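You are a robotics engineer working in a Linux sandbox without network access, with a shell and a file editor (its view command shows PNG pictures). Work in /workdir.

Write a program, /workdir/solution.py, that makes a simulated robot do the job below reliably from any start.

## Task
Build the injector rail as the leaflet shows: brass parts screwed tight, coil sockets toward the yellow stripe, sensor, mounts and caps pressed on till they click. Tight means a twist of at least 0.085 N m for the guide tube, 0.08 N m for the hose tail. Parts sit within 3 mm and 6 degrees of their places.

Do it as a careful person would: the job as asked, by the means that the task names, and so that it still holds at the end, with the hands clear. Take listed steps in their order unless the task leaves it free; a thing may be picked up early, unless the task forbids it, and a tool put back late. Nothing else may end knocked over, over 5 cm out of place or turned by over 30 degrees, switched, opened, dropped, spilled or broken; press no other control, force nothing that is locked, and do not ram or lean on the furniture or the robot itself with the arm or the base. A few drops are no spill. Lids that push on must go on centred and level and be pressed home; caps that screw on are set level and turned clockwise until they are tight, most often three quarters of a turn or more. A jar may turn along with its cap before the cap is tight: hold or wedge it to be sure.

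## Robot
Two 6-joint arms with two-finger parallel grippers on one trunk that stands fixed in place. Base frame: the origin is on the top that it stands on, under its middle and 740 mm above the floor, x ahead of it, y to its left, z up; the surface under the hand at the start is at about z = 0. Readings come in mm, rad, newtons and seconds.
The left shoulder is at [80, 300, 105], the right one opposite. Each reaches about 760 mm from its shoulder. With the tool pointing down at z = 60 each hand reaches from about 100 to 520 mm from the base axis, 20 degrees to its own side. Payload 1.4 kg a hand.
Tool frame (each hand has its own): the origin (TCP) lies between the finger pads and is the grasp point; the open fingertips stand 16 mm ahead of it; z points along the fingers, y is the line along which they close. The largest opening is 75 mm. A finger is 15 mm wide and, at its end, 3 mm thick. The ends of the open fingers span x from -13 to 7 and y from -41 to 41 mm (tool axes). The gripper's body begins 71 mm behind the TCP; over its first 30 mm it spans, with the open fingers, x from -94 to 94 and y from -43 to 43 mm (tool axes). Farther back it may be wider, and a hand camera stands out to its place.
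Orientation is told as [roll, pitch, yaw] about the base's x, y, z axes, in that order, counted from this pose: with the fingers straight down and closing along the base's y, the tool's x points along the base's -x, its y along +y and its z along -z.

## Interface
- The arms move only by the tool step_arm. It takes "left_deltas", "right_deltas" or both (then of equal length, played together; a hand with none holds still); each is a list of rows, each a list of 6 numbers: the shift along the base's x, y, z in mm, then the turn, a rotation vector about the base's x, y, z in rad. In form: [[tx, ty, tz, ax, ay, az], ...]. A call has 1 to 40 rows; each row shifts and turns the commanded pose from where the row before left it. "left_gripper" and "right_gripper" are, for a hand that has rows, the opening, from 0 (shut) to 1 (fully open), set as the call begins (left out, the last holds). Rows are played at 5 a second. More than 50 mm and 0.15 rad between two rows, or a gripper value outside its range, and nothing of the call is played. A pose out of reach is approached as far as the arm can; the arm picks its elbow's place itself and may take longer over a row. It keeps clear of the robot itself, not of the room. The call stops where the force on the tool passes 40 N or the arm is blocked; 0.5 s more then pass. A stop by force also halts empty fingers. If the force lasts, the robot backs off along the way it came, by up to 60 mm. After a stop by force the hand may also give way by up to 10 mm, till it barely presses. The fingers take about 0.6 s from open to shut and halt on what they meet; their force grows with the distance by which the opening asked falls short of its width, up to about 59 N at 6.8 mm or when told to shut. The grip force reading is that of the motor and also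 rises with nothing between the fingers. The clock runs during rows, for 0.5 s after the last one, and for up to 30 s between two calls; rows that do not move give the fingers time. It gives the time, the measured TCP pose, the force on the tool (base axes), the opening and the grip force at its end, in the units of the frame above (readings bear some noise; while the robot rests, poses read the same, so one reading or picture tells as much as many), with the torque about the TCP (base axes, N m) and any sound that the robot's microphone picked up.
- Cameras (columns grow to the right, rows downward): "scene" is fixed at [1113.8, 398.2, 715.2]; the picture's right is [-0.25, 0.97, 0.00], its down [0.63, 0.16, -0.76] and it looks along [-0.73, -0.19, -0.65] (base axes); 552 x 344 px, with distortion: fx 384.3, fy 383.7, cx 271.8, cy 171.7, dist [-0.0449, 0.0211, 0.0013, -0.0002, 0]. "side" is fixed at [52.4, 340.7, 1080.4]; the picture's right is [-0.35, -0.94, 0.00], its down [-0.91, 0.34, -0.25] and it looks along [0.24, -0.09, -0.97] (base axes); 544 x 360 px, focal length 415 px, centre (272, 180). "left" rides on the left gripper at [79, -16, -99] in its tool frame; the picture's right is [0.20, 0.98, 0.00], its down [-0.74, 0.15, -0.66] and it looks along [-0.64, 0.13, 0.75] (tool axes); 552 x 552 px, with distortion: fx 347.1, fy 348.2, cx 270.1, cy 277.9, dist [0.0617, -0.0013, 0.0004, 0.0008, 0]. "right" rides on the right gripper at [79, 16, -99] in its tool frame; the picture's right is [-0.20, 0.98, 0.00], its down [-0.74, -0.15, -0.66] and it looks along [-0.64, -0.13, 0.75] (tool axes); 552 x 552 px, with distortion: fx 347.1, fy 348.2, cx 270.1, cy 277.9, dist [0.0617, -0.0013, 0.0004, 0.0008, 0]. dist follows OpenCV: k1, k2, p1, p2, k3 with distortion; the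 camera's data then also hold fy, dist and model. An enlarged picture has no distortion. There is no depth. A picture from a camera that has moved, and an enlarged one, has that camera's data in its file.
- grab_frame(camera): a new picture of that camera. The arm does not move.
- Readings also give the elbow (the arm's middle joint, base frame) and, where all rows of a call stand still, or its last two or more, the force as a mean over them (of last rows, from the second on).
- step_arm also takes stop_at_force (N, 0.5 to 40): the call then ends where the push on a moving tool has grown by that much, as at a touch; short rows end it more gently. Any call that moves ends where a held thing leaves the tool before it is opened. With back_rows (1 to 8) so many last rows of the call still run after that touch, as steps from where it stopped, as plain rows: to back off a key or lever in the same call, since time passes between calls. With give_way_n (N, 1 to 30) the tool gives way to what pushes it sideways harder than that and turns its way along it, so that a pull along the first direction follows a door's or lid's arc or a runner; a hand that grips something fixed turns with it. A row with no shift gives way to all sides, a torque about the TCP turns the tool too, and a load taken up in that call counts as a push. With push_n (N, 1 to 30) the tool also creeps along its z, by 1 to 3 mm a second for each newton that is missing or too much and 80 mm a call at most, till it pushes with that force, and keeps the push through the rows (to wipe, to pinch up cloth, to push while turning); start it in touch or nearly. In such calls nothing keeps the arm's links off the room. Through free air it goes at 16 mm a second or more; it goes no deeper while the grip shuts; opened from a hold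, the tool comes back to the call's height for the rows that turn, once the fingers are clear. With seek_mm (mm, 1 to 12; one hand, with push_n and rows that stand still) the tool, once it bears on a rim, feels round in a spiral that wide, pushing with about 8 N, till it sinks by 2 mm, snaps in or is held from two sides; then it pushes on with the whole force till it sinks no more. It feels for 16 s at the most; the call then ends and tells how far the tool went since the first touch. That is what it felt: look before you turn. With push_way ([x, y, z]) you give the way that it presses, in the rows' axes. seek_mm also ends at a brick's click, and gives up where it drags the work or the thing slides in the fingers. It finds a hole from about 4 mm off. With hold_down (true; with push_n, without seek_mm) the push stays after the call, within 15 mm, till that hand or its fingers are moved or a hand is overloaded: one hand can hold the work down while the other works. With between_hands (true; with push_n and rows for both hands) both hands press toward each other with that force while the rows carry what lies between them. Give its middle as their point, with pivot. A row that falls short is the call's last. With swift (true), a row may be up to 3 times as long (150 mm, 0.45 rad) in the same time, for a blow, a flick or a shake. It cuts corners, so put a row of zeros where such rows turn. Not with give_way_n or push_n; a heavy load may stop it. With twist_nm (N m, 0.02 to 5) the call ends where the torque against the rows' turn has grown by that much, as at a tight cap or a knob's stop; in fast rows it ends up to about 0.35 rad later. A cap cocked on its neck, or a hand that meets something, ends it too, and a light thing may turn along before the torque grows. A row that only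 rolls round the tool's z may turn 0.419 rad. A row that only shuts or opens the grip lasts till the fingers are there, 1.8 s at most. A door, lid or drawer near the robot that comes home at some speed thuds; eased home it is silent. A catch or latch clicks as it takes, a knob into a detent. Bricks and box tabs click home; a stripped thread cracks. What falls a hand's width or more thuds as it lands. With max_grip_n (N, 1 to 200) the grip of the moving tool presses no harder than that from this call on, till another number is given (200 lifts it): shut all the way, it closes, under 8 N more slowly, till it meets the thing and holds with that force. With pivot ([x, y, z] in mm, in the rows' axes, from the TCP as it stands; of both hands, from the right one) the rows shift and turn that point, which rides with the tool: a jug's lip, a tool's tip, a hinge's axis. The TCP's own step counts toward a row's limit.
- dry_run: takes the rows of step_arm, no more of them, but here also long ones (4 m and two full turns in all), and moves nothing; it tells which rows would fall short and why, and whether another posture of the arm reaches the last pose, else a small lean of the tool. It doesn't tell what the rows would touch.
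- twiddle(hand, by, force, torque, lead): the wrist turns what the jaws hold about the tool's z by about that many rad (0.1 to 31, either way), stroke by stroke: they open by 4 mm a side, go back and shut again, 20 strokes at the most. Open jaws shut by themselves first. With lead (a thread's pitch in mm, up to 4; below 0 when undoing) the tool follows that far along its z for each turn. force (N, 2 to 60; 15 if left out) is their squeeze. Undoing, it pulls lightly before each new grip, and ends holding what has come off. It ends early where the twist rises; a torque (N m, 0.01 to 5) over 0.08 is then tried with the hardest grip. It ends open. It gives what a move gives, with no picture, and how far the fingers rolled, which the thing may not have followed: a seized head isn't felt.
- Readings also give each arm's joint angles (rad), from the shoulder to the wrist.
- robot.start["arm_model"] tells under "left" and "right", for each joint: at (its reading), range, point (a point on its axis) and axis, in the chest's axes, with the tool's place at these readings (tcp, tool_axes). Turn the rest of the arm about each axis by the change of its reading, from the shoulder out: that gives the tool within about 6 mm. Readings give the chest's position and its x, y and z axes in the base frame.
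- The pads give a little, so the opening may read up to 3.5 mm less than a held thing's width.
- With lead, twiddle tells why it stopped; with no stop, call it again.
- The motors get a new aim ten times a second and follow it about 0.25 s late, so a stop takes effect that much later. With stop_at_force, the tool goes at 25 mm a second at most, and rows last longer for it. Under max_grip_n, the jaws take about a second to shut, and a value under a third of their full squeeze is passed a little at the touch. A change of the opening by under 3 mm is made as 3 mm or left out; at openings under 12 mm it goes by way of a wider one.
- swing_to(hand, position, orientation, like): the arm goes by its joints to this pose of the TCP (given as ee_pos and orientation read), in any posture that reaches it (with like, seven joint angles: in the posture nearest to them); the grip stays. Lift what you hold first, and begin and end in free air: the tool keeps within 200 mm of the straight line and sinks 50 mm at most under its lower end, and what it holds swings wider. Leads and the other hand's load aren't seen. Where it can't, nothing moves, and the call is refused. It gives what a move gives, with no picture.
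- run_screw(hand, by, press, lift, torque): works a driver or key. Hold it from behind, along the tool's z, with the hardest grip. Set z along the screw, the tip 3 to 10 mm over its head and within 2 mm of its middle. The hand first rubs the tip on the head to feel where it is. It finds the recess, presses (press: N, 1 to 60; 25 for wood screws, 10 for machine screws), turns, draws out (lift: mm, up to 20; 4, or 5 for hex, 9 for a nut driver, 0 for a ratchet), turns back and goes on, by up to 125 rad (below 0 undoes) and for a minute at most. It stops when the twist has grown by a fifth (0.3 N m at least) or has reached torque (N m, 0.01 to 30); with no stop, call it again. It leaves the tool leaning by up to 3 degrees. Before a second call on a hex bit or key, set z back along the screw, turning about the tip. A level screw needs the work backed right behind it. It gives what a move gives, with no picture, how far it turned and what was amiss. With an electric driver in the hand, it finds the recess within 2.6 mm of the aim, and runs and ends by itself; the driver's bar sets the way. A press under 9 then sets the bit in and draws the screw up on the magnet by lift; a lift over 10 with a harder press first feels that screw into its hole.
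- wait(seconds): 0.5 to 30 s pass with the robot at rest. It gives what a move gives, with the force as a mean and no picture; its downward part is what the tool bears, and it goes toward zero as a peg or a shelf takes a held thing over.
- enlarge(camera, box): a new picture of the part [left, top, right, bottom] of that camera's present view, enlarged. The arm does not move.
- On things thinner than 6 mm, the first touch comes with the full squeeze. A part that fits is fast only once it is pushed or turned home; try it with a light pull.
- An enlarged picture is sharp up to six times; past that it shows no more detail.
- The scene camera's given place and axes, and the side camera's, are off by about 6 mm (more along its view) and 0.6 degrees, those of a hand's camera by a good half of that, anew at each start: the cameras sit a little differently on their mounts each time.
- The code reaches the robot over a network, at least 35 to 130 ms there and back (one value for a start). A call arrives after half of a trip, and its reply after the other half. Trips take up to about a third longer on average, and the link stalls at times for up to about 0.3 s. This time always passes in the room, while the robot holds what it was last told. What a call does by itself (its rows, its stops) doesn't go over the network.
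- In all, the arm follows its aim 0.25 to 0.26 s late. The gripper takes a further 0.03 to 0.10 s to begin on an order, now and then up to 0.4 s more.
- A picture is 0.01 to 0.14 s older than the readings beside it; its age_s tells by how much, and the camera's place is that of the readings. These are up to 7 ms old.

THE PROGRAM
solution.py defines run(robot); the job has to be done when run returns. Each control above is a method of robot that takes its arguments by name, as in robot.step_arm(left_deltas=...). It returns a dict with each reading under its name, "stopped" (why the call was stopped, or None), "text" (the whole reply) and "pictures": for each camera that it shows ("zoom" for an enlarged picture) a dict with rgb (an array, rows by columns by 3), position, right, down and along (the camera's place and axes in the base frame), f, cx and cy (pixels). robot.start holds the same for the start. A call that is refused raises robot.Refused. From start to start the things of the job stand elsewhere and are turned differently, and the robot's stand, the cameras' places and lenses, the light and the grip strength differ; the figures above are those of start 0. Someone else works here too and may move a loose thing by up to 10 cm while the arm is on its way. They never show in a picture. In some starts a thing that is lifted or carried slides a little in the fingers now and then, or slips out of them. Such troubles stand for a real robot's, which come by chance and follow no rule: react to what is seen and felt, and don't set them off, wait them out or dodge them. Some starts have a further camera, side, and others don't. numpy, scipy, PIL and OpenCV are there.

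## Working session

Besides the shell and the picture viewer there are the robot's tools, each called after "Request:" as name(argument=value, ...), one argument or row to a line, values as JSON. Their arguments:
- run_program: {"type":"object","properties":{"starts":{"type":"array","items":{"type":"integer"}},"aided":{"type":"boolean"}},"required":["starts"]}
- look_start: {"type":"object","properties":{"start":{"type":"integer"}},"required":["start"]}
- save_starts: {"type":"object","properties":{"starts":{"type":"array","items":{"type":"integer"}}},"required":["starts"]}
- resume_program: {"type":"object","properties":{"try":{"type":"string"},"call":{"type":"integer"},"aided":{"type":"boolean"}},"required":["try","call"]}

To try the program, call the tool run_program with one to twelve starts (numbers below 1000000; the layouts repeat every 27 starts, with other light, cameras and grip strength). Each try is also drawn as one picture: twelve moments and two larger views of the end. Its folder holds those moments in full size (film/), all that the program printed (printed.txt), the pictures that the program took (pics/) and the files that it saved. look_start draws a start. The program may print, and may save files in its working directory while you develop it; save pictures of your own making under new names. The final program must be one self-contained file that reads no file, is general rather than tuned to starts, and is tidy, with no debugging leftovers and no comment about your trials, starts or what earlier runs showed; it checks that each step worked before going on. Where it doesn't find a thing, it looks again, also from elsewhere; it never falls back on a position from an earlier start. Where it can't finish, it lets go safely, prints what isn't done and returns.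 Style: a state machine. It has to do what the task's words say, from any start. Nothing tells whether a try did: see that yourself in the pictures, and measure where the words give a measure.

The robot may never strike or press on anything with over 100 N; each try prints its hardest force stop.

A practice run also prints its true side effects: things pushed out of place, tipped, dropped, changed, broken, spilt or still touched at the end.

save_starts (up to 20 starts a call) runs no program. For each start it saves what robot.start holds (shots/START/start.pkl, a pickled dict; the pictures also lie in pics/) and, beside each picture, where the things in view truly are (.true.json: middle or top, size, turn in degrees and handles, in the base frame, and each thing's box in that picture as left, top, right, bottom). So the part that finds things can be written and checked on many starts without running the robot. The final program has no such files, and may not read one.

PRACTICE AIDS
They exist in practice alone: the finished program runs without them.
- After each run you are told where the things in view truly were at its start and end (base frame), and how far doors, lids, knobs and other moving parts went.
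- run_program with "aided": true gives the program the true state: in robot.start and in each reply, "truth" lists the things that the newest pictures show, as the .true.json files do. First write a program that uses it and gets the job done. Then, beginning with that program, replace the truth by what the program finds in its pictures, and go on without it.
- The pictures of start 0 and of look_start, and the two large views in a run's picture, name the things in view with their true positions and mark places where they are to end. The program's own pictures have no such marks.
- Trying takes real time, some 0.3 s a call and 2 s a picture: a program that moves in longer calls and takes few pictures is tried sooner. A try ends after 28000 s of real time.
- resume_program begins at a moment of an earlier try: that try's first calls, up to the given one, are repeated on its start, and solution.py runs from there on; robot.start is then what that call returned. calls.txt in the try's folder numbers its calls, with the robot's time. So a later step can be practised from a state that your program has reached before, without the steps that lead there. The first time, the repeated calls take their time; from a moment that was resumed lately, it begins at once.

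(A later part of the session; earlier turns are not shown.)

```bash
cd /workdir && cat src/h_plan.py src/f_arm.py
```

```text
# ------------------------------------------------------------------ planning

TIP_CORNERS = np.array([(x, y, 16.0) for x in (-4.8, 4.8) for y in (-1, 1)])
TIP_CLEARANCE, PAD = 2.5, 8.0
PICK_HOVER, SEAT_HOVER, LET_GO = 38.0, 6.0, 7.0


def between_fingers(kind, held, margin=0.0):
    """Where the closing fingers meet a part: the least and the greatest y."""
    x, y, z = apply(held, kind.skin).T
    met = y[(z < 16 + margin) & (x < 4.8 + margin) & (x > 0.9 * z - 19.2 - 1.35 * margin)]
    return np.array([met.min(), met.max()]) if len(met) else np.zeros(2)


def across_socket(kind, held):
    return kind is COIL and abs(held[1, 0]) > 0.95


def on_nut(kind, held):
    return kind.paint == "brass" and np.ptp(between_fingers(kind, held, -4.0)) > 22.5


def grip_width(kind, held):
    """The opening with which a part is held."""
    return 42.0 if across_socket(kind, held) else 25.5 if on_nut(kind, held) else 2 * kind.radius


def centred(kind, held):
    """A part's pose in the tool's frame after the closing fingers have centred and squared it."""
    axis = held[:3, 2]
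    point = apply(held, (0, 0, -(held[:3, 3] - [0, 0, PAD]) @ axis))
    hinge = np.cross(axis, axis * [1, 0, 1])
    square = turn(hinge / (norm(hinge) + 1e-9) * math.asin(abs(axis[1])))
    held = pose(square, point * [1, 0, 1]) @ shift(*-point) @ held
    return held @ pose(rz(math.atan(held[1, 1] / held[1, 0]))) @ shift(-6) if across_socket(kind, held) else held


def misfit(kind, held):
    """By how much the fingers may close on something else than the section that they should take."""
    spans = np.array([np.ptp(between_fingers(kind, held, margin)) for margin in (-1.0, 1.0)])
    return 0.0 if on_nut(kind, held) else np.abs(spans - grip_width(kind, held)).max()


def clearance(T, width):
    """The height of the hand's lowest point."""
    balls = tool_balls("left", width)
    return (balls[:, :3] @ T[2, :3] + T[2, 3] - balls[:, 3]).min()


class Grasp:
    """A way to take a part.

    tool: the tool's pose in the part's place; way: the way out from there; held: the part's pose in the tool's frame.
    """

    def __init__(self, kind, rest, tool, width, cost, way=UP):
        self.tool, self.width, self.cost, self.way = tool, width, cost, way
        self.held = centred(kind, inv(tool) @ rest)


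def plain_grasp(kind, stance, cost, R, height, skew=0.0):
    """The pads on the part's axis, or as near to it as the table lets them."""
    rest = kind.stances[stance]
    aside = 6 * across_socket(kind, inv(pose(R)) @ rest)
    T = pose(R, apply(rest, (aside, 0, height))) @ shift(z=-PAD)
    width = 2 * (kind.radius + aside) / math.cos(skew) + 16 * abs(math.tan(skew))
    lift = max(0.0, TIP_CLEARANCE - apply(T, TIP_CORNERS * [1, width / 2 + 7, 1])[:, 2].min()) / -R[2, 2]
    grasp = Grasp(kind, rest, T @ shift(z=-lift), width, cost)
    return grasp if lift < 11 and misfit(kind, grasp.held) < 1 and not on_nut(kind, grasp.held) else None


def grasps_for(kind, stance):
    """The usual ways to take a part in some stance, the best first. A positive tilt brings the camera down."""
    grasps = []
    if stance in LYING:
        for spin, tilt, lean, skew, k in itertools.product(
                (0, 180), (48, 44, 38, 30, 20, 10, 0, -15, -30), (0, 10, -10, 20, -20),
                (0, 12, -12, 22, -22, 32, -32), range(len(kind.grips))):
            spread_of_pads = (kind.radius * abs(math.sin(skew * DEG)) + 4.8) / math.cos(skew * DEG)
            low, high = kind.body[0] + spread_of_pads, kind.body[1] - spread_of_pads
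            if low < high and not (k and (lean or skew)):
                R = rx(lean * DEG) @ rz((spin + skew) * DEG) @ ry(-tilt * DEG) @ DOWN
                cost = abs(tilt) / 15 + abs(lean) / 3 + (skew / 7) ** 2 + k / 2
                height = kind.grips[k] if kind.length > 30 or abs(tilt) > 35 else kind.grips[k] - 4
                height = max((low + high) / 2, min(height, high - 3)) if skew else height
                options = (plain_grasp(kind, stance, cost + more / 2, R, height + more, skew * DEG)
                           for more in (0, 2, 4, 6) if not more or height + more < high + 2)
                grasps.append(next(filter(None, options), None))
    else:
        heights = kind.grips if stance == "upright" else [kind.length - h for h in kind.grips]
        for spin, tilt, k in itertools.product(range(0, 360, 15), (0, 10, 20, 30, 38, 45, 50, 55, -15, -30, -38),
                                               range(len(heights))):
            awkward = 3 * (kind is COIL and abs(math.sin(spin * DEG)) > 0.4)
            R = rz(spin * DEG) @ ry(-tilt * DEG) @ DOWN
            grasps.append(plain_grasp(kind, stance, abs(tilt) / 5 + k + awkward, R, heights[k]))
    return sorted(filter(None, grasps), key=lambda grasp: grasp.cost)


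GRASPS = {(kind, stance): grasps_for(kind, stance) for kind in KINDS for stance in kind.stances}
ODD_RANGE = np.array([(-75 * DEG, -45 * DEG, -120 * DEG, 0.2, PAD, 0), (75 * DEG, 72 * DEG, 120 * DEG, 0.88, 14, 4)])


def odd_grasp(part, outward, yaw, tilt, spin, share, pad, lift):
    """A grasp from any side, for a part at the end of the arm's reach or in a tight place."""
    kind, rest = part.kind, part.kind.stances[part.stance]
    R = rz(outward + yaw) @ ry(-tilt) @ rz(spin) @ DOWN
    T = pose(R, apply(rest, (0, 0, share * kind.length)) + lift * UP) @ shift(z=-pad)
    points = apply(inv(T) @ rest, kind.skin[::3])
    across = points[points[:, 2] < 20, 1]
    skew, lean = math.asin(abs(R[:, 1] @ rest[:3, 2])), math.asin(abs(R[2, 1]))
    way = UP - R[:, 1] * R[2, 1] - 0.6 * R[:, 2]
    cost = 10 + (skew / DEG / 7) ** 2 + (lean / DEG / 12) ** 2 + (pad - PAD) / 2 + abs(share - 0.65) * 6 + lift
    return Grasp(kind, rest, T @ shift(y=(across.max() + across.min()) / 2), np.ptp(across), cost, way / norm(way))


class Move:
    """Taking a part with one arm and putting it down again. into: the slot, or else result: the part afterwards."""

    def __init__(self, arm, grasp, opening, cost, held):
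        self.arm, self.grasp, self.opening, self.cost, self.held = arm, grasp, opening, cost, held
        self.tilt = math.atan2(-held[0, 2], -held[2, 2])
        self.goal = self.into = self.result = None

    @property
    def target(self):
        """The pose in which the part is left."""
        return self.goal @ self.held

    def ending(self, cost, goal, into=None, result=None):
        move = Move(self.arm, self.grasp, self.opening, self.cost + cost, self.held)
        move.goal, move.into, move.result = goal, into, result
        return move


def release_width(kind, move):
    """The opening with which a part is left on the table."""
    return min(move.opening, grip_width(kind, move.held) + 18)


def likeness(A, B):
    return max(0.0, 1 - norm(gap(A, B) * [1, 1, 1, 40, 40, 40]) / 40)


def cheapest(options):
    return min(options, key=lambda option: option[0], default=None)


class Planner:
    """Finds the next move that brings a part toward its slot. A daring one goes nearer to things and to limits."""

    def __init__(self, bench, arms, part, slot, daring):
        self.bench, self.arms, self.part, self.slot, self.kind = bench, arms, part, slot, part.kind
        self.margin, self.daring, self.memory = 2.0 if daring else 4.0, daring, {}
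        self.blocks = {arm: bench.blocks(arm, [part]) for arm in arms}
        self.to_base = {arm: inv(arm.base) for arm in arms}

    def once(self, work, *arguments, key=None):
        """What some work gives; it is done only the first time."""
        key = (work, key or arguments)
        if key not in self.memory:
            self.memory[key] = work(*arguments)
        return self.memory[key]

    def space(self, arm, width):
        return Space(arm, self.blocks[arm], width)

    def postures(self, arm, T, out):
        """The postures at a pose and at the end of a way out from it; None where the arm has none."""
        postures = []
        for share in (0, 1):
            postures.append(inverse(self.to_base[arm] @ shift(*share * out) @ T, arm.hand))
            if joint_room(postures[-1]) < 0.02 or arm.room_at(postures[-1]) < (0.035 if self.daring else 0.06):
                return None
        return postures

    def price(self, arm, T, width, out, on_table=True):
        """What it costs to be at a pose and to come and go by some way; None where that can't be done."""
        postures, space = self.postures(arm, T, out), self.once(self.space, arm, width)
        room = space.room(postures[0], on_table) if postures else -1
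        if room < self.margin or space.room(postures[1]) < self.margin:
            return None
        if any(likeness(T, other) > 0.7 for other in self.bench.barred_poses):
            return None
        failures = sum(likeness(T, other) for other in self.bench.failed_poses)
        return max(0.0, 10 - room) / 2 + max(0.0, 0.25 - min(map(arm.room_at, postures))) * 10 + 8 * failures

    def odd_grasps(self, arm, part):
        """Tries grasps at random, then ever nearer to the best of them."""
        outward = math.atan2(*(part.centre - arm.shoulder)[1::-1]) - heading(part.place)
        random, pool = np.random.default_rng(len(self.bench.failed_poses)), []
        for count in range(7000 if norm(part.centre - arm.shoulder) < 800 else 0):
            x = random.uniform(*ODD_RANGE)
            if count > 3500 and pool:
                x = np.clip(pool[random.integers(len(pool[:12]))][1] + 0.1 * (x - ODD_RANGE.mean(0)), *ODD_RANGE)
            grasp = odd_grasp(part, outward, *x)
            T, opening = part.place @ grasp.tool, round(grasp.width + 11)
            postures = opening <= FULL_WIDTH and self.postures(arm, T, PICK_HOVER * part.place[:3, :3] @ grasp.way)
            if postures:
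                room = self.once(self.space, arm, opening).room(postures[0], True)
                short = max(0.0, self.margin + 1 - room) + max(0.0, TIP_CLEARANCE - clearance(grasp.tool, opening))
                short += min(3.0, max(0.0, misfit(part.kind, grasp.held) - 1))
                pool = sorted([*pool, (grasp.cost + 12 * short, x, grasp)], key=lambda entry: entry[0])[:400]
        return [grasp for _, _, grasp in pool if misfit(part.kind, grasp.held) < 1.5
                and clearance(grasp.tool, grasp.width + 11) > TIP_CLEARANCE - 0.5]

    def picks(self, part):
        """The ways to take a part, the cheapest for each way of holding it."""
        found = {}
        for arm in self.arms:
            odd = self.odd_grasps(arm, part) if self.daring and part is self.part else []
            for grasp in GRASPS[self.kind, part.stance] + odd:
                key = self.hold(arm, grasp.held, 0.4)
                for extra, cost in ((18, 0), (11, 1.5))[grasp in odd:]:
                    if grasp.cost < min(found[key].cost if key in found else 99, 15 + 99 * (part is self.part)):
                        opening = min(round(grasp.width + extra), FULL_WIDTH)
                        out = PICK_HOVER * part.place[:3, :3] @ grasp.way
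                        price = self.price(arm, part.place @ grasp.tool, opening, out)
                        if price is not None:
                            if key not in found or grasp.cost + price + cost < found[key].cost:
                                found[key] = Move(arm, grasp, opening, grasp.cost + price + cost, grasp.held)
                            break
        return sorted(found.values(), key=lambda move: move.cost)

    def hold(self, arm, held, fineness=1.0):
        """A key that is the same for grasps that hold the part alike."""
        numbers = [*held[:3, 3], *50 * held[:3, 2], *10 * held[:3, 0] * (self.kind is COIL)]
        return (arm, *np.round(np.array(numbers) * fineness))

    def seating(self, pick):
        """The best (cost, tool pose) that puts a held part home, or None."""
        options, rise = [], self.slot.entry + 2 * SEAT_HOVER - self.slot.pose[2, 3] + 10
        low, high = (-68, -35) if self.kind is SENSOR else (-8, 36)
        for spin in range(0, 1 if self.kind is COIL else 360, 10) if low < pick.tilt / DEG < high else ():
            T = self.slot.pose @ pose(rz(spin * DEG)) @ inv(pick.held)
            price = self.price(pick.arm, T, grip_width(self.kind, pick.held) + LET_GO, rise * UP, False)
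            if price is not None:
                options.append((price + abs(pick.arm.solve(T, 0)[5]) / 2, T))
        return cheapest(options)

    def endings(self, pick, stance):
        """Tool poses, in the frame of the new place, that leave the part in some stance; with their costs."""
        held, options = pick.held, []
        rolls = (0, 180, 12, -12, 168, -168) if stance in LYING and self.kind is not COIL else (0,)
        for lean, roll in itertools.product((0, 4, -4, 8, -8, 12, -12), rolls):
            spin = 0 if self.kind is COIL else math.atan2(held[1, 0], held[1, 1]) + roll * DEG
            T = pose(ry(lean * DEG)) @ self.kind.stances[stance] @ pose(rz(spin))
            T = self.kind.resting(T) @ inv(held)
            if T[2, 2] < 0 and clearance(T, grip_width(self.kind, held) + LET_GO) > TIP_CLEARANCE - 1.5:
                options.append((abs(lean) / 2 + 2 * bool(roll % 180), T))
        return sorted(options, key=lambda option: option[0])[:3]

    def putting(self, pick, result):
        """The best (cost, tool pose) that leaves a held part as result; a round one may stand turned any way."""
        options, width = [], release_width(self.kind, pick)
        for cost, T in self.once(self.endings, pick, result.stance, key=(self.hold(pick.arm, pick.held), result.stance)):
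            for spin in [0] if directed(self.kind, result.stance) else range(0, 360, 20):
                if not options or cost + 0.5 < cheapest(options)[0]:
                    goal = result.place @ pose(rz(spin * DEG)) @ T
                    price = self.price(pick.arm, goal, width, PICK_HOVER * UP)
                    options += [] if price is None else [(cost + price, goal)]
        return cheapest(options)

    def finish(self, pick, result=None):
        """The move that starts with a pick and ends in the slot, or else as result; None if there is none."""
        key = self.hold(pick.arm, pick.held)
        if result is None:
            option = self.once(self.seating, pick, key=key)
            return option and pick.ending(*option, into=self.slot)
        option = self.once(self.putting, pick, result, key=(key, result))
        return option and pick.ending(*option, result=result)

    def best_move(self, part, result=None):
        best = None
        for pick in self.once(self.picks, part)[:40]:
            if best and pick.cost >= best.cost:
                break
            move = self.finish(pick, result)
            best = move if move and (best is None or move.cost < best.cost) else best
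        return best

    def stopovers(self):
        """Places and stances in which the part might be put down on its way."""
        target = self.slot.pose[:3, 3]
        groups = [[min(self.arms, key=lambda arm: norm(arm.shoulder - target))]] + [self.arms] * (len(self.arms) > 1)
        states = []
        for group in groups:
            spots = self.bench.free_spots(group, (2 * target + self.part.centre) / 3, [self.part])
            for stance, spot in itertools.product(self.kind.stances, spots):
                if self.part.stance in (stance, *self.kind.rare) or stance not in ("inverted", *self.kind.rare):
                    out = math.atan2(*(spot - group[0].shoulder[:2])[::-1])
                    turns = (90, -90, 135, -135, 180, 0) if directed(self.kind, stance) else (0,)
                    states += [Part(self.kind, stance, flat(*spot, out + a * DEG)) for a in turns]
        return states

    def search(self, part, depth):
        """The first move of the best way that it finds with so many stopovers; its cost is that of the whole way."""
        if depth == 0:
            return self.best_move(part)
        moves, last_stance = [], "lying" if self.kind is SENSOR else "upright"
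        for result in self.once(self.stopovers):
            if result is not part and (depth > 1 or result.stance == last_stance):
                move = self.best_move(part, result)
                then = move and self.once(self.search, result, depth - 1)
                if then:
                    move.cost += then.cost + 6
                    moves.append(move)
                    if len(moves) > 2 or part is not self.part:
                        break
        return min(moves, key=lambda move: move.cost, default=None)

    def next_move(self):
        best = None
        for depth in range(4):
            move = self.search(self.part, depth)
            if move and (best is None or move.cost < best.cost):
                best = move
            if best and best.cost < 10 * (depth + 1) + self.once(self.picks, self.part)[0].cost:
                break
        return best

    def still_suits(self, move, place):
        """Whether a move's grasp can be made with the part a little off its place."""
        self.margin, self.daring = 1.5, True
        out = PICK_HOVER * place[:3, :3] @ move.grasp.way
        return self.price(move.arm, place @ move.grasp.tool, move.opening, out) is not None

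    def amend(self, move, held):
        """The rest of a move, planned anew for the part as it really sits in the fingers."""
        pick = Move(move.arm, move.grasp, move.opening, 0.0, held)
        self.memory = {(self.picks, (self.part,)): [pick]}
        return self.finish(pick, move.result) or self.next_move()


# ---------------------------------------------------------------------- arms

FULL_WIDTH = 75.0
GIVE = 1.3  # mm by which the arm yields to a newton


class Trouble(Exception):
    """A step did not work out."""


class Arm:
    """Moves one arm. Poses and postures are true ones, as far as the calibration knows them."""

    def __init__(self, robot, hand, calibration):
        self.robot, self.hand, self.calibration = robot, hand, calibration
        self.reading = robot.start
        self.command = read_pose(self.reading, hand)
        self.table = None
        self.awake = self.calibrated = self.parked = self.snapped = False

    @property
    def read_q(self):
        q = inverse(read_pose(self.reading, self.hand), self.hand)
        if joint_room(q) > -0.1:
            return q
        j, s = self.reading[self.hand + "_joint angles"], SIDE[self.hand]
        return np.array([-s * j[0], j[1], j[3], j[4], s * (j[5] - math.pi / 2), s * j[6]])

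    @property
    def q(self):
        return self.read_q + self.calibration.joint_error(self.hand, self.read_q)

    @property
    def base(self):
        return self.calibration.base(self.hand)

    @property
    def shoulder(self):
        return apply(self.base, arm_base(self.hand))

    @property
    def pose(self):
        return self.base @ forward(self.q, self.hand)

    @property
    def width(self):
        return self.reading[self.hand + "_gripper_width"]

    def to_read(self, q):
        return q - self.calibration.joint_error(self.hand, q)

    def room_at(self, q):
        return -1.0 if q is None else min(joint_room(self.to_read(q)), joint_room(q) + 0.03)

    def solve(self, T, margin=0.05):
        q = inverse(inv(self.base) @ T, self.hand)
        return q if self.room_at(q) > margin else None

    def aim(self, q):
        return forward(np.clip(self.to_read(q), JOINT_LOW + 0.012, JOINT_HIGH - 0.012), self.hand)

    def note(self, reading, trust):
        """Takes in a reply. The command is drawn toward the measured pose by some share, or more when far off."""
        self.reading = reading
        self.snapped |= "snap" in reading["text"] or "click" in reading["text"]
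        d = gap(self.command, read_pose(reading, self.hand))
        if reading.get("stopped") or "out of reach" in reading["text"]:
            trust = 1.0
        elif trust:
            trust = max(trust, 1 - 3.5 / (norm(d[:3]) + 1e-9))
        self.command = self.command @ small(trust * d)

    def rows(self, aims):
        return [[float(x) for x in (*(B - A)[:3, 3], *turn_vector(B[:3, :3] @ A[:3, :3].T))]
                for A, B in zip([self.command, *aims], aims)]

    def play(self, aims, width=None, trust=0.25, **options):
        """Plays poses, given as the readings would have them. Gives the reason for a stop, if there was one."""
        if width is not None:
            options[self.hand + "_gripper"] = float(np.clip(width / FULL_WIDTH, 0, 1))
        while aims:
            aims = [T for A, B in zip([self.command, *aims], aims) for T in between(A, B, 45, 0.145)]
            reading = self.robot.step_arm(**{self.hand + "_deltas": self.rows(aims[:40])}, **options)
            self.command, aims = aims[:40][-1], aims[40:]
            self.note(reading, trust)
            if reading.get("stopped") or aims and "would meet" in reading["text"]:
                return reading.get("stopped") or "it would meet the robot"
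        return None

    def is_allowed(self, q):
        """Asks the robot whether it would let the arm into a posture."""
        aims = [self.aim(step) for step in np.linspace(self.q, q, 7)[1:]]
        return "no clear posture" not in self.robot.dry_run(**{self.hand + "_deltas": self.rows(aims)})["text"]

    def follow(self, route, width=None):
        """Goes through some postures, gently at the start and at the end."""
        route = [self.q, *route[1:]]
        dense = [a + (b - a) * s for a, b in zip(route, route[1:]) for s in np.linspace(0, 1, 30)]
        aims = [self.aim(q) for q in dense]
        steps = [gap(A, B) for A, B in zip(aims, aims[1:])]
        rows = np.cumsum([0] + [max(norm(d[:3]) / 36, norm(d[3:]) / 0.115) + 1e-6 for d in steps])
        n = math.ceil(rows[-1]) + 1
        pace = np.cumsum([min(1.0, (i + 1) / 2, (n - i) / 2) for i in range(n)])
        at = pace / pace[-1] * rows[-1]
        postures = np.column_stack([np.interp(at, rows, column) for column in np.transpose(dense)])
        aims = [self.aim(q) for q in postures]
        stopped = self.play(aims + aims[-1:], width)
        if stopped:
            raise Trouble("the arm was stopped: " + stopped)

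    def aim_at(self, T):
        q = inverse(inv(self.base) @ T, self.hand)
        if q is None:
            raise Trouble("a pose is out of reach")
        return self.aim(q)

    def slide(self, T, step=12.0, width=None):
        """Goes straight to a pose."""
        stopped = self.play(between(self.command, self.aim_at(T), step, 0.008 * step), width)
        if stopped:
            raise Trouble("the arm was stopped: " + stopped)

    def settle(self, T, tolerance, point=(0, 0, 12), tries=6):
        """Corrects until a point of the tool is that near to its place; along the tool twice that will do."""
        for attempt in range(tries + 1):
            miss = (apply(self.pose, point) - apply(T, point)) @ T[:3, :3]
            if norm(miss * [1, 1, 0.5]) < tolerance * (1 + 0.08 * attempt) or attempt == tries:
                return norm(miss)
            self.command = self.command @ small(0.3 * gap(self.command, read_pose(self.reading, self.hand)))
            self.slide(T, 6)

    def push(self, force, aims=None, rows=5, **options):
        """Pushes straight down. The command then lies beyond the tool by as much as the arm yields."""
        way = (self.aim_at(shift(z=-5) @ self.pose) - self.aim_at(self.pose))[:3, 3]
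        way /= norm(way)
        stopped = self.play(aims or [self.command] * rows, trust=1.0, push_n=force, push_way=way.tolist(), **options)
        borne = np.clip(-way @ self.reading[self.hand + "_contact_force"], 0, 40)
        self.command = shift(*way * GIVE * borne * (not stopped)) @ self.command
        return stopped

    def grip(self, width):
        self.play([self.command], width, 0.0)

    def rise(self, height, width=None):
        """Goes straight up, by less where the arm's reach ends."""
        for share in (1.0, 0.6, 0.3):
            T = shift(z=height * share) @ self.pose
            if self.solve(T, 0) is not None:
                self.slide(T, 10, width)
                self.settle(T, 4.0, tries=2)
                break

    def picture(self, box=None):
        if box is None:
            return self.robot.grab_frame(camera=self.hand)["pictures"][self.hand]
        return self.robot.enlarge(camera=self.hand, box=box)["pictures"]["zoom"]
```

```bash
cd /workdir && ls -d runs/02* runs/019* | head -40; for d in runs/021_*; do echo $d $(stat -c %y $d/log.txt | cut -c12-19) $(stat -c %y $d/film.png | cut -c12-19) $(tail -1 $d/printed.txt); done; cat src/g_bench.py src/i_eyes.py
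```

```text
runs/019_start0
runs/019_start1
runs/019_start10
runs/019_start11
runs/019_start12
runs/019_start13
runs/019_start14
runs/019_start5
runs/019_start6
runs/019_start7
runs/019_start8
runs/019_start9
runs/020_start7
runs/021_start15
runs/021_start16
runs/021_start17
runs/021_start18
runs/021_start19
runs/021_start20
runs/021_start21
runs/021_start22
runs/021_start23
runs/021_start24
runs/021_start25
runs/021_start26
runs/021_start15 23:27:05 00:00:00 t 1605 #################### effort 181 cpu 81
runs/021_start16 23:31:37 00:00:00 t 1768 #################### effort 186 cpu 93
runs/021_start17 23:38:29 00:00:00 t 2038 #################### effort 192 cpu 131
runs/021_start18 23:30:47 00:00:00 t 1768 #################### effort 183 cpu 101
runs/021_start19 23:31:39 00:00:00 t 1775 ###################. effort 220 cpu 99
runs/021_start20 23:25:33 00:00:00 t 1554 ###.###.#######.###. effort 192 cpu 146
runs/021_start21 23:33:21 00:00:00 t 1837 ###############.###. effort 207 cpu 154
runs/021_start22 23:34:06 00:00:00 t 1762 #################### effort 186 cpu 112
runs/021_start23 23:31:18 00:00:00 t 1755 #################### effort 186 cpu 92
runs/021_start24 23:32:04 00:00:00 t 1774 #################### effort 204 cpu 109
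runs/021_start25 23:39:13 00:00:00 t 2054 #################### effort 205 cpu 199
runs/021_start26 23:33:18 00:00:00 t 1819 #################### effort 189 cpu 105
# --------------------------------------------------------------------- bench

BENCH_HALF_WIDTH = 520.0
FLOORS = {"brass": 0.1, "blue": 0.12, "green": 0.1, "orange": 0.04, "black": 0.25, "steel": 0.012}
LEAST_SCORE = {"brass": 0.4, "blue": 0.4, "green": 0.35, "orange": 0.35, "black": 0.45, "steel": 0.3}


class Bench:
    """What is known to be where, in the rail's frame."""

    def __init__(self, calibration, arms):
        self.calibration, self.arms = calibration, arms
        self.slots, self.parts, self.leaflet = assembly(), [], None
        self.failed_poses, self.barred_poses, self.dismissed, self.fallen = [], [], [], set()

    def fitted(self, without=()):
        return [(slot.kind.model, slot.seen) for slot in self.slots if slot.filled and slot not in without]

    def fixtures(self, without=()):
        return [(RAIL, np.eye(4)), (HOLDER, np.eye(4)), *self.fitted(without)]

    def robot_blocks(self):
        stand = self.calibration.stand()
        uprights = MAST + [(*arm_base(hand)[:2], 48, 140) for hand in HANDS]
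        return [block(stand, (x, x), (y, y), (0, top), radius) for x, y, radius, top in uprights]

    def parked_balls(self, arm):
        q = park_posture(arm.hand)
        balls = np.concatenate([link_balls(q, arm.hand), [(*apply(forward(q, arm.hand), (-20, 0, -70)), 110)]])
        return np.column_stack([apply(arm.base, balls[:, :3]), balls[:, 3]])

    def tall_blocks(self, arm):
        """The robot with its other arm parked, the leaflet and the neighbours' benches."""
        blocks = self.robot_blocks()
        for other in self.arms:
            if other is not arm:
                blocks += [pillar(x, y, r, z + r, z - r) for x, y, z, r in self.parked_balls(other)]
        if self.leaflet is None:
            blocks.append(block(np.eye(4), (170, 500), (-330, 330), (0, 280)))
        else:
            blocks.append(block(self.leaflet @ pose(ry(27 * DEG)), (-3, 40), (-218, 218), (0, 300)))
            blocks.append(block(self.leaflet, (75, 200), (-218, 218), (0, 150)))
            blocks.append(block(self.leaflet, (30, 200), (-218, 218), (0, 60)))
        for side in (1, -1):
            beyond = sorted((side * BENCH_HALF_WIDTH, side * 1200))
            blocks += [block(np.eye(4), (-150, 0), beyond, (0, 90)), block(np.eye(4), (0, 500), beyond, (0, 290))]
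        return blocks

    def blocks(self, arm, without=()):
        things = self.fixtures(without) + [(part.kind.model, part.pose) for part in self.parts if part not in without]
        return self.tall_blocks(arm) + [b for model, T in things for b in blocks_of(model, T)]

    def prepare(self, view):
        """Gives a view its camera's pose, and marks where it shows the open table."""
        view.camera = self.calibration.camera(view)
        things = [(RAIL, np.eye(4)), *self.fitted()] + ([] if self.leaflet is None else [(LEAFLET, self.leaflet)])
        solids = [apply(T, corners) for model, T in things for corners in model.corners]
        for T, half, radius in self.robot_blocks():
            solids.append(apply(inv(T), rod("", radius, -half[2], half[2], sides=12)[1]))
        view.open = view.valid & ~view.cover(solids, inv(view.camera), round(view.f / 170))
        return view

    def find_leaflet(self, views):
        self.leaflet = None
        place = Plan([self.prepare(view) for view in views]).leaflet()
        if place is not None:
            steps = itertools.product(range(-8, 17, 3), range(-48, 49, 3), np.arange(-3, 4, 1.5) * DEG)
            self.leaflet = max((place @ flat(*step) for step in steps), key=lambda T: leaflet_fit(views, T)) @ shift(-4)

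    def guises(self, paint):
        """The kinds and stances in which loose parts of some paint may still be found."""
        return [(kind, stance) for kind in KINDS for stance in kind.stances
                if kind.paint == paint and (stance not in kind.rare or kind in self.fallen)
                and any(slot.kind is kind and not slot.filled for slot in self.slots)]

    def within_reach(self, point):
        return (abs(point[1]) < BENCH_HALF_WIDTH - 15 and apply(inv(self.calibration.stand()), point)[0] > -50
                and min(norm(point - arm.shoulder) for arm in self.arms) < 820)

    def lookouts(self):
        """Places all over the bench, so that close views of them show all of it."""
        points = np.array([(x, y, 10.0) for x in range(-260, 401, 150) for y in range(-425, 426, 170)])
        room = distances(self.tall_blocks(self.arms[0]), points)
        return [point for point in points[room > 10] if self.within_reach(point)]

    def detect(self, views):
        """The parts that some views show."""
        plan, found = Plan(views), []
        for paint, floor in FLOORS.items():
            points = [np.array([x, y, 0.0]) for x, y in plan.peaks(paint, floor)] if self.guises(paint) else []
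            points = [point for point in points if self.within_reach(point) and not (
                paint in ("steel", "black") and distances(blocks_of(HOLDER, np.eye(4)), point[None])[0] < 5)]
            free = (point for point in points
                    if all(norm(part.centre[:2] - point[:2]) > part.kind.radius + 11 for part in found))
            for point in itertools.islice(free, 45):
                part = identify(views, point, self.guises(paint))
                if part and part.score > LEAST_SCORE[paint] and not any(overlap(part, other) for other in found):
                    found.append(part)
        return found

    def update(self, views):
        """Takes in what some views show: parts that have come, moved or gone. Nearer views count for more."""
        found = self.detect(views)
        for known in list(self.parts):
            guises = [guise for guise in self.guises(known.kind.paint) if guise[0] is known.kind]
            if not guises:
                self.forget(known)
            elif not any(part.kind is known.kind and overlap(known, part) for part in found):
                again = identify(views, known.place[:3, 3], guises)
                if again and again.score < 0.45 * known.score and again.seen_from < known.seen_from + 130:
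                    self.forget(known)
        for part in found:
            if all(part.seen_from < known.seen_from + 130 if part.kind is known.kind else part.score > known.score
                   for known in self.parts if overlap(known, part)):
                self.enter(part)

    def enter(self, part):
        """Notes a part in place of those that were thought to be there."""
        mistakes = sum(other.kind is part.kind and norm(other.centre - part.centre) < 16 for other in self.dismissed)
        part.setbacks = max(part.setbacks, 2 * mistakes)
        for known in self.parts:
            if overlap(known, part):
                self.forget(known)
                part.setbacks = max(part.setbacks, known.setbacks * (known.kind is part.kind))
        self.parts.append(part)

    def forget(self, part):
        self.parts = [other for other in self.parts if other is not part]

    def free_spots(self, arms, toward, without):
        """A few places on the table with room around them, in easy reach of some arms, the best first."""
        points = np.array([(x, y, 2.0) for x in range(-240, 241, 20) for y in range(-420, 421, 20)])
        plates = [block(arm.base @ shift(*arm_base(arm.hand)[:2]), (-40, 40), (-105, 105), (0, 4)) for arm in self.arms]
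        room = distances(self.blocks(arms[0], without), points)
        score = np.minimum(room, 85) - np.linalg.norm(points[:, :2] - toward[:2], axis=1) / 14
        score -= np.maximum(150 - distances(self.tall_blocks(arms[0]), points + 140 * UP), 0) * 0.5
        score[(room < 35) | (distances(plates, points) < 30)] = -np.inf
        for arm in arms:
            reach = np.linalg.norm(points[:, :2] - arm.shoulder[:2], axis=1)
            score -= np.maximum(np.abs(reach - 310) - 70, 0) * 0.7
        spots = []
        while len(spots) < 7 and score.max() > -100:
            spots.append(points[score.argmax(), :2])
            score[np.linalg.norm(points[:, :2] - spots[-1], axis=1) < 75] = -np.inf
        return spots


def overlap(a, b):
    """Whether two parts would stand in each other's room."""
    if norm(a.centre[:2] - b.centre[:2]) > 55:
        return False
    a, b = sorted((a, b), key=lambda part: part.kind.length)
    room = distances(blocks_of(b.kind.model, b.pose), np.array([(*a.centre[:2], b.centre[2])]))[0]
    return room < a.kind.radius + (3 if a.kind is PLUNGER and b.kind is not PLUNGER else -3)


# ------------------------------------------------------------------- looking

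BLANKET = block(np.eye(4), (-900, 900), (-900, 900), (0, 30))
SURVEY_SWINGS = {"left": np.arange(-1.0, 1.9, 0.4), "right": np.arange(1.0, -1.1, -0.4)}
HELD_SPREAD = spread((1.0, 0.5, 0.8), (0.7, 1.5, 1.0))
SLIPPED_SPREAD = spread((4.0, 0.7, 5.0), (1.0, 12.0, 2.0))


def survey_posture(hand, swing):
    return np.array([swing, -0.1, 1.45, 1.45, -0.45 * SIDE[hand], 1.57 * SIDE[hand]])


def park_posture(hand):
    return np.array([0.5 * SIDE[hand], -0.6, 1.9, 1.45, 0, 0])


class Eyes:
    """Takes the hand cameras where they can see, and measures things in their pictures."""

    def __init__(self, bench):
        self.bench, self.calibration = bench, bench.calibration

    def try_travel(self, arm, q, width=None, load=()):
        space = Space(arm, self.bench.blocks(arm) + [BLANKET], max(arm.width, width or 0), load)
        route = None if q is None else space.route(arm.q, q)
        if route:
            arm.parked = False
            arm.follow(route, width)
        return bool(route)

    def travel(self, arm, q, width=None, load=()):
        if not self.try_travel(arm, q, width, load):
            raise Trouble("no clear way for the arm")

    def view(self, arm, picture, masked=True):
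        view = View(picture, arm.hand, arm.read_q, arm.width, arm.table)
        if masked:
            view.hide_hand(self.calibration.mount(arm.hand), 4)
        view.camera = self.calibration.camera(view)
        return view

    def zoom(self, arm, point, span, masked=True):
        """An enlarged view of a ball around a point."""
        lens = arm.robot.start["pictures"][arm.hand]
        place = apply(inv(arm.pose @ self.calibration.mount(arm.hand)), point)
        size = np.array(lens["rgb"].shape[1::-1])
        half = int(np.clip(span * lens["f"] / place[2], size[0] / 11, size.min() / 2))
        centre = np.clip(place[:2] / place[2] * lens["f"] + [lens["cx"], lens["cy"]], half, size - half).astype(int)
        return self.view(arm, arm.picture([int(x) for x in (*(centre - half), *(centre + half))]), masked)

    def look(self, arm, others=()):
        """A view of the bench, and the rail's fit in it if it shows. others: (model, pose) of more things."""
        view = self.view(arm, arm.picture())
        things = [(model, inv(view.camera) @ T) for model, T in [*self.bench.fitted(), *others]]
        fit = sight_rail(view, self.calibration, things)
        return self.bench.prepare(view), fit

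    def viewpoints(self, arm, point, ranges):
        """Postures that show a point in the free half of the picture: (posture, angle from above, range)."""
        blocks, mount = self.bench.blocks(arm), self.calibration.mount(arm.hand)
        space, tall = Space(arm, blocks + [BLANKET], arm.width), self.bench.tall_blocks(arm)
        out = math.atan2(*(point - arm.shoulder)[1::-1])
        for tilt, lean, roll, distance in itertools.product((-20, -5, 10, 25, 40), (0, 22, -22, 44, -44),
                                                            (0, 35, -35, 70, -70, 105, -105), ranges):
            R = rz(out) @ ry(-tilt * DEG) @ rx(lean * DEG) @ rz(roll * DEG) @ DOWN
            ray = R @ mount[:3, :3] @ [0, -0.33, 0.944]
            q = arm.solve(pose(R, point - ray * distance - R @ mount[:3, 3]), 0.08) if ray[2] < -0.5 else None
            sight = point - np.outer(np.arange(30, distance, 20), ray)
            if q is not None and distances(tall, sight).min() > 15 and space.room(q) > 18:
                yield q, math.acos(-ray[2]), distance

    def go_to_see(self, arm, point, used):
        """Takes the camera near a point, a little aslant from above, unlike the postures in a list; adds to that."""
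        def cost(option):
            q, slant, distance = option
            sameness = sum(max(0.0, 1 - norm(q - other)) for other in used)
            return abs(slant - 32 * DEG) * 4 + distance / 120 + norm(q - arm.q) / 2 + sameness * 6
        for ranges in ((210, 270), (340, 420, 500)):
            for q, _, _ in sorted(self.viewpoints(arm, point, ranges), key=cost)[:3]:
                if self.try_travel(arm, q):
                    used.append(q)
                    return True
        return False

    def survey(self, arm):
        """Views of the table all around an arm, from high up."""
        shots, swings = [], SURVEY_SWINGS[arm.hand]
        for swing in swings if abs(arm.q[0] - swings[0]) < abs(arm.q[0] - swings[-1]) else swings[::-1]:
            q = survey_posture(arm.hand, swing)
            if not self.calibration.x.any():
                arm.parked = False
                arm.follow([arm.q, q], 0)
            elif not self.try_travel(arm, q, 0):
                continue
            shots.append((arm.picture(), arm.read_q, arm.width))
        shots = shots or [(arm.picture(), arm.read_q, arm.width)]
        if arm.table is None:
            arm.table = table_colour([picture for picture, _, _ in shots])
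        views = [View(picture, arm.hand, q, width, arm.table) for picture, q, width in shots]
        for view in views:
            view.hide_hand(self.calibration.mount(arm.hand), 6)
        return views

    def calibrate(self, arm, count=9):
        """Looks at the rail from postures that differ as much as they can. Gives the views."""
        options = [q for y in (-70, 70) for q, slant, _ in self.viewpoints(arm, np.array([0, y, 20]), (200, 290, 380))]
        chosen, views, fits = [arm.q], [], 0
        while options and len(chosen) <= count:
            chosen.append(max(options, key=lambda q: min(norm((q - c) * [1, 1, 1, 1, 1, 0.6]) for c in chosen)))
        todo = chosen[1:]
        while todo:
            q = todo.pop(int(np.argmin([norm(q - arm.q) for q in todo])))
            if self.try_travel(arm, q):
                view, fit = self.look(arm)
                views.append(view)
                fits += fit is not None
        arm.calibrated = fits >= 4
        return views

    def loose_part(self, arm, part):
        """Looks closely at where a part should be, and notes what is there. Gives that if it is of the same kind."""
        view = self.zoom(arm, part.centre, 52)
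        others = [(model, inv(view.camera) @ T) for model, T in self.bench.fixtures()]
        found = recognise(view, part, self.bench.guises(part.kind.paint), others)
        self.bench.forget(part)
        if found:
            found.setbacks = part.setbacks
            self.bench.enter(found)
        return found if found and found.kind is part.kind else None

    def held_part(self, arm, kind, held, view=None):
        """Measures a part's pose in the tool's frame, from where it should be; None if it isn't seen there."""
        if view is None:
            view = self.zoom(arm, apply(arm.pose @ held, (0, 0, kind.length / 2)), 36, masked=False)
        view.valid, to_camera, A = view.inside, inv(self.calibration.mount(arm.hand)), adjoint(inv(held))
        hand = [(Model([("unsure", corners) for corners in hand_solids(grip_width(kind, held))], spacing=500), to_camera)]
        fits = [Fit(view, kind.model, to_camera @ held, A @ covariance @ A.T, reach * view.f / 130, hand)
                for covariance, reach in ((HELD_SPREAD, 2.0), (SLIPPED_SPREAD, 7.0))]
        fit = fits[1] if fits[1].support > fits[0].support + 0.08 else fits[0]
        return inv(to_camera) @ fit.pose if fit.support > 0.35 else None

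    def seated_part(self, arm, slot):
        """Measures the pose of the part in a slot from where the hand is; None if it isn't seen there."""
        view, rail = self.look(arm)
        camera = view.camera if rail is None else inv(rail.pose)
        if slot.kind in (COIL, PLUNGER):
            view = self.zoom(arm, apply(slot.pose, (0, 0, 15)), 45)
        things = [(model, inv(camera) @ T) for model, T in self.bench.fixtures([slot])]
        yaws = range(0, 60, 12) if slot.fastening == "screw" else range(-24, 25, 12) if slot.kind is COIL else [0]
        reach = view.f / norm(slot.pose[:3, 3] - camera[:3, 3])
        guesses = [inv(camera) @ slot.pose @ pose(rz(yaw * DEG), (0, 0, z)) for z in range(0, 12, 2) for yaw in yaws]
        fits = [Fit(view, slot.kind.model, T, spread((0.6, 0.6, 2), (2, 2, 8)), 2 * reach, things)
                for T in sorted(guesses, key=lambda T: agreement(view, slot.kind.model, T, things))[-3:]]
        fit = max(fits, key=lambda fit: fit.support)
        return camera @ fit.pose if fit.support > 0.45 and fit.length > 12 else None
```

```bash
cd /workdir && cat src/b_parts.py && sed -n '95,267p' src/d_find.py
```

```text
def nut(z0, z1):
    """The brass parts' hexagon, with a flat toward +x."""
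    paint, points = rod("brass", 13.3, z0, z1, sides=6)
    return paint, np.array(points) @ rz(30 * DEG).T


LYING = ("lying", "rolled")


class Kind:
    """A sort of part. Its frame has the origin in its foot and z along its axis.

    radius and body: the radius and the ends of the section that the fingers take; grips: the best heights on it;
    stances: how it can rest, with the tilt of its axis; rare: the stances that it has only after a fall;
    roll: how far it is rolled to one side or the other when lying; gloss: faces that may mirror the lamps.
    """

    def __init__(self, name, paint, solids, radius, body, grips, stances, rare=(), roll=0, gloss=()):
        self.name, self.paint, self.model = name, paint, Model(solids)
        self.looks = [self.model, Model([*solids, *gloss])] if gloss else [self.model]
        self.radius, self.body, self.grips, self.rare = radius, body, grips, rare
        self.length, self.skin = self.model.points[:, 2].max(), self.model.samples[:, :3]
        self.stances = {}
        for stance, tilt in stances.items():
            T = pose(ry(tilt * DEG) @ rz({"lying": roll, "rolled": -roll}.get(stance, 0) * DEG))
            self.stances[stance] = self.resting(T @ shift(z=-self.length / 2))

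    def resting(self, T):
        """A pose moved up or down until the part touches the table."""
        return shift(z=-apply(T, self.model.points)[:, 2].min()) @ T


PLUNGER = Kind("plunger", "steel",
               [lathe("steel", [(2.4, 6), (25, 6), (25.8, 5.2)]), rod("red", 5.9, 0, 2.4), hole("shine", 5.2, 25.8)],
               6, (0, 25.8), (19, 22), {"upright": 0, "lying": 90, "inverted": 180})
TUBE = Kind("guide tube", "brass",
            [nut(0, 11.8), lathe("brass", [(11.8, 8.5), (38.8, 8.5), (40.2, 7.1)]),
             lathe("brass", [(40.2, 3.5), (47.2, 3.5), (48, 2.7)])],
            8.5, (11.8, 39.5), (30, 33), {"lying": 97.3, "upright": 0})
TAIL = Kind("hose tail", "brass", [nut(0, 14.3), lathe("brass", [(14.3, 5.3), (22, 6.3), (33, 6.3), (40, 5)])],
            6.3, (14.3, 39), (29, 32), {"lying": 104, "upright": 0})
SENSOR = Kind("sensor", "green",
              [lathe("brass", [(0, 3.3), (0.7, 4), (10.8, 4)]), rod("green", 9, 10.8, 29.3),
               rod("black", 6.5, 29.3, 37)],
              9, (10.8, 29.3), (22,), {"lying": 90, "inverted": 180})
MOUNT = Kind("mount", "blue",
             [lathe("blue", [(0, 10), (14, 10), (15, 9)]), rod("steel", 8.9, 15, 15.8), rod("steel", 2.4, 15.8, 25)],
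             10, (0, 15.8), (11, 14), {"lying": 90, "upright": 0})
COIL = Kind("coil", "orange",
            [rod("steel", 15, 0, 1.6), rod("orange", 14.9, 1.6, 25.2), rod("steel", 15, 25.2, 26.8),
             hole("orange", 8.7, 0), hole("orange", 8.7, 26.8), box("black", (12, 27), (-7.8, 7.8), (10.2, 23))],
            15, (0, 26.8), (20, 23), {"upright": 0, "lying": 90, "rolled": 90, "inverted": 180},
            rare=("lying", "rolled", "inverted"), roll=74)
CAP = Kind("cap", "black", [lathe("black", [(0, 11.5), (14, 11.5), (15, 10.5)])],
           11.5, (0, 15), (11.5, 14), {"upright": 0, "lying": 90, "inverted": 180},
           rare=("lying", "inverted"), gloss=[hole("shine", 10.5, 15), hole("shine", 11.4, 0)])
KINDS = (PLUNGER, TUBE, TAIL, SENSOR, MOUNT, COIL, CAP)


class Slot:
    """A part's place on the rail, with the height of its foot when home, set on loosely, and meeting its seat."""

    def __init__(self, kind, x, y, home, rest, entry, fastening=None, needs=None):
        self.kind, self.rest, self.entry, self.fastening, self.needs = kind, rest, entry, fastening, needs
        self.pose = self.seen = pose(rz(math.pi), (x, y, home))
        self.filled = self.fast = self.done = False
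        self.effort = self.misses = self.searches = 0
        self.viewpoints, self.unseen = [], []


def assembly():
    """The slots, in the leaflet's order."""
    plungers = [Slot(PLUNGER, SEAT_X, y, 38, 38, 45) for y in SEAT_YS]
    tubes = [Slot(TUBE, SEAT_X, y, 38, 42, 64, "screw", under) for y, under in zip(SEAT_YS, plungers)]
    fittings = [Slot(MOUNT, PEG_X, y, 26, 27.5, 34, "press") for y in (-END_Y, END_Y)]
    fittings += [Slot(SENSOR, SEAT_X, -END_Y, 40, 42, 50, "press"), Slot(TAIL, SEAT_X, END_Y, 38, 42, 45, "screw")]
    coils = [Slot(COIL, SEAT_X, y, 50, 50, 86, None, under) for y, under in zip(SEAT_YS, tubes)]
    caps = [Slot(CAP, SEAT_X, y, 78, 79.5, 86, "press", under) for y, under in zip(SEAT_YS, coils)]
    return plungers + tubes + fittings + coils + caps


    place: a frame on the ground under its middle; score: how well the pictures matched; seen_from: from how far.
    """

    def __init__(self, kind, stance, place, score=1.0, seen_from=200.0):
        self.kind, self.stance, self.place, self.score, self.seen_from = kind, stance, place, score, seen_from
        self.setbacks = self.clarity = 0
        self.pose = place @ kind.stances[stance]
        self.centre = apply(self.pose, (0, 0, kind.length / 2))


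def edge_field(logs):
    """Edges as vectors of twice their angle, so that it doesn't matter which side is the brighter."""
    dx, dy = (cv2.Sobel(logs @ CONTRAST, -1, *d) / 8 for d in ((1, 0), (0, 1)))
    a, b = (dx * dx - dy * dy).sum(2), 2 * (dx * dy).sum(2)
    size = np.hypot(a, b) + 1e-9
    return [c * np.minimum(np.sqrt(size) / 0.07, 1) / size for c in (a, b)]


class Patch:
    """The piece of a view around a point of the table, at one pixel a millimetre."""

    HALF = 36

    def __init__(self, view, point, reach):
        self.view, self.point, self.reach = view, np.array(point, float), round(reach)
        self.to_camera = inv(view.camera)
        place = apply(self.to_camera, self.point + 10 * UP)
        self.uv, self.scale = view.pixels(place), view.f / max(place[2], 20)
        steps = np.arange(-self.HALF - self.reach, self.HALF + self.reach + 1) * self.scale
        uv = self.uv + np.stack(np.meshgrid(steps, steps), -1)
        shown = np.float32(view.sees(uv, view.open))
        logs = sample(cv2.blur(view.logs, (round(self.scale) | 1,) * 2), uv)
        if shown.any():
            logs -= np.median(logs.mean(2)[shown > 0])
        self.shades = {paint: shade * shown for paint, shade in shades(logs).items()}
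        self.edges = [e * shown for e in edge_field(logs)]

    def spots(self, T, points):
        return (self.view.pixels(apply(T, points)) - self.uv) / self.scale + self.HALF

    def colour_score(self, model, T):
        labels = np.full((2 * self.HALF + 1,) * 2, 255, np.uint8)
        for k in np.argsort(-np.linalg.norm(apply(T, model.centres), axis=1)):
            cv2.fillConvexPoly(labels, cv2.convexHull(np.int32(self.spots(T, model.corners[k]) * 8)), int(k), shift=3)
        around = cv2.dilate(np.uint8(labels < 255), np.ones((9, 9))) * (labels == 255)
        score, area = 0.0, 0.0
        for paint in self.shades.keys() & set(model.paints):
            own = np.float32(np.isin(labels, np.flatnonzero(model.paints == paint)))
            pattern = own - around * min(1.0, 2 * own.sum() / (around.sum() + 1))
            score = score + cv2.matchTemplate(self.shades[paint], np.float32(pattern), cv2.TM_CCORR)
            area += own.sum()
        return score / (area + 1) if "red" in model.paints else score / max(area, 200)

    def edge_score(self, model, T):
        outline = Outline(self.view, model, T)
        u, v = np.clip(np.rint(self.spots(T, outline.points)), 0, 2 * self.HALF).astype(int).T
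        x, y = outline.normals.T
        score = 0.0
        for field, part in zip(self.edges, (x * x - y * y, 2 * x * y)):
            pattern = np.zeros((2 * self.HALF + 1,) * 2, np.float32)
            np.add.at(pattern, (v, u), part * outline.weight)
            score = score + cv2.matchTemplate(field, pattern, cv2.TM_CCORR)
        return score / (outline.weight.sum() + 3)

    def match(self, kind, stance, yaws=None):
        """The part of that kind and stance that matches best near the point."""
        if yaws is None:
            yaws = np.arange(0, 360 if directed(kind, stance) else 60 if kind.paint == "brass" else 1, 15) * DEG
        options = [(yaw, model, self.to_camera @ pose(rz(yaw), self.point) @ kind.stances[stance])
                   for yaw in yaws for model in kind.looks]
        colours = [self.colour_score(model, T) for _, model, T in options]
        top = max(colour.max() for colour in colours)
        weights, best = (0.25, 0.85) if kind is PLUNGER else (0.6, 0.45), (-1.0, pose(p=self.point))
        for (yaw, model, T), colour in zip(options, colours):
            if kind is PLUNGER or colour.max() > max(0.1, top - 0.15):
                _, score, _, at = cv2.minMaxLoc(weights[0] * colour + weights[1] * self.edge_score(model, T))
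                if score > best[0]:
                    ray = self.view.rays(self.uv + (np.array(at) - self.reach) * self.scale)
                    best = (score, pose(rz(yaw), to_level(self.view.camera, ray, self.point[2] + 10) - 10 * UP))
        return Part(kind, stance, best[1], best[0], norm(self.point - self.view.camera[:3, 3]))


def views_of(views, point):
    """The views that show the table around a point, the clearest first."""
    ring = np.array([(14, 0, 5), (-14, 0, 5), (0, 14, 5), (0, -14, 5), (0, 0, 25)]) + point
    ranked = []
    for view in views:
        place = apply(inv(view.camera), ring)
        shown = (view.sees(view.pixels(place), view.open) & (place[:, 2] > 30)).mean()
        steep = view.camera[2, 3] / norm(place[0])
        if shown > 0.5 and steep > 0.4:
            ranked.append((shown ** 2 * min(steep, 0.8) / norm(place[0]), view))
    return [view for _, view in sorted(ranked, key=lambda pair: -pair[0])]


def identify(views, point, guises):
    """The part that best explains a spot, of some guises, each a kind and a stance."""
    views, found = views_of(views, point)[:3], []
    for leading in views:
        patch = Patch(leading, point, 20 if guises[0][0].length > 26 else 12)
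        for kind, stance in guises:
            first = patch.match(kind, stance)
            yaws = heading(first.place) + np.array([-8, 0, 8] if stance in LYING else [0]) * DEG
            scores = [first.score] + [max(0.0, Patch(view, first.place[:3, 3], 6).match(kind, stance, yaws).score)
                                      for view in views if view is not leading and first.score > 0.2]
            first.score = np.mean(scores) - (0.0 if stance == next(iter(kind.stances)) else 0.1)
            found.append(first)
        if kind is PLUNGER or max(part.score for part in found) > 0.5:
            break
    return max(found, key=lambda part: part.score, default=None)


def refine(view, part, others=(), degrees=8):
    """Fits a part's outline where it rests. Its score is then the share of the outline found."""
    stance = part.kind.stances[part.stance]
    A, reach = adjoint(inv(stance)), 2.5 * view.f / norm(part.centre - view.camera[:3, 3])
    fits = [Fit(view, model, inv(view.camera) @ part.pose, A @ spread((3, 3, 1.3), (0.6, 0.6, degrees)) @ A.T,
                reach, others) for model in part.kind.looks]
    fit = max(fits, key=lambda fit: fit.support)
    place = view.camera @ fit.pose @ inv(stance)
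    return Part(part.kind, part.stance, pose(rz(heading(place)), place[:3, 3]), fit.support)


CLEAR = 7.0
SOCKET = Model([("black", COIL.model.corners[-1])], spacing=1.0)
SPOOL = Model([rod("orange", 15.8, -0.5, 27.3)])


def socket_turn(view, T, others=()):
    """By how much a coil at some pose in the camera has to be turned for its socket to fit; and how clearly so."""
    scale, s = view.f / norm(T[:3, 3]), SOCKET.samples
    image = cv2.GaussianBlur(view.logs @ CONTRAST, (0, 0), 0.25 * scale)
    edges = np.unique(s[:, 6:14].round(3), axis=0, return_inverse=True)[1].ravel() == np.arange(12)[:, None]
    yaws, scores = np.arange(-180, 180, 2) * DEG, []
    for yaw in yaws:
        turned = T @ pose(rz(yaw))
        place, eye = apply(turned, s[:, :3]), inv(turned)[:, 3]
        uv, depth = view.pixels(place), np.linalg.norm(place, axis=1)
        along = view.pixels(apply(turned, s[:, :3] + s[:, 3:6])) - uv
        length = np.linalg.norm(along, axis=1) + 1e-9
        shown = (first_paint([(SPOOL, T), *others], place / depth[:, None])[0] > depth) & view.sees(uv)
        weight = edges * shown * ((s[:, 6:10] @ eye > 0) | (s[:, 10:14] @ eye > 0)) * length / scale
        across = along[:, ::-1] * [1, -1] / length[:, None] * max(1.5, 0.7 * scale)
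        lines = np.einsum("en,nsk->esk", weight, sample(image, uv[:, None] + across[:, None] * [[-3], [-1], [1], [3]]))
        steps = np.linalg.norm(np.diff(lines, axis=1), axis=2) / (weight.sum(1, keepdims=True) + 0.5)
        scores.append(weight.sum(1) @ (np.clip(steps @ [-0.5, 1, -0.5] / 0.15, 0, 1) ** 0.5 - 0.25))
    best = int(np.argmax(scores))
    return yaws[best], scores[best] - max(score for yaw, score in zip(yaws, scores) if abs(wrap(yaw - yaws[best])) > 0.3)


def recognise(view, expected, guises, others):
    """What a close view shows where some part is expected: a part of some guises, well measured, or None."""
    patch, best = Patch(view, expected.place[:3, 3], 18), (0.0, None)
    guesses = [patch.match(*guise) for guise in guises]
    guesses.append(Patch(view, expected.place[:3, 3], 4).match(expected.kind, expected.stance))
    if expected.stance in LYING:
        guesses += [patch.match(expected.kind, expected.stance, heading(expected.place) + np.arange(-24, 25, 8) * DEG + a)
                    for a in (0, math.pi)]
    for guess in guesses:
        if guess.score > max(other.score for other in guesses) - 0.2:
            found = refine(view, guess, others)
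            if found.kind is COIL and found.stance == "upright":
                yaw, clarity = socket_turn(view, inv(view.camera) @ found.pose, others)
                if clarity < min(CLEAR, expected.clarity):
                    yaw, clarity = heading(inv(found.place) @ expected.place), expected.clarity
                found = refine(view, Part(COIL, "upright", found.place @ pose(rz(yaw))), others, 1.5)
                found.clarity = clarity
            merit = found.score + guess.score + 0.05 * ((found.kind, found.stance) == (expected.kind, expected.stance))
            if found.score > 0.5 and merit > best[0]:
                best = (merit, found)
    return best[1]
```

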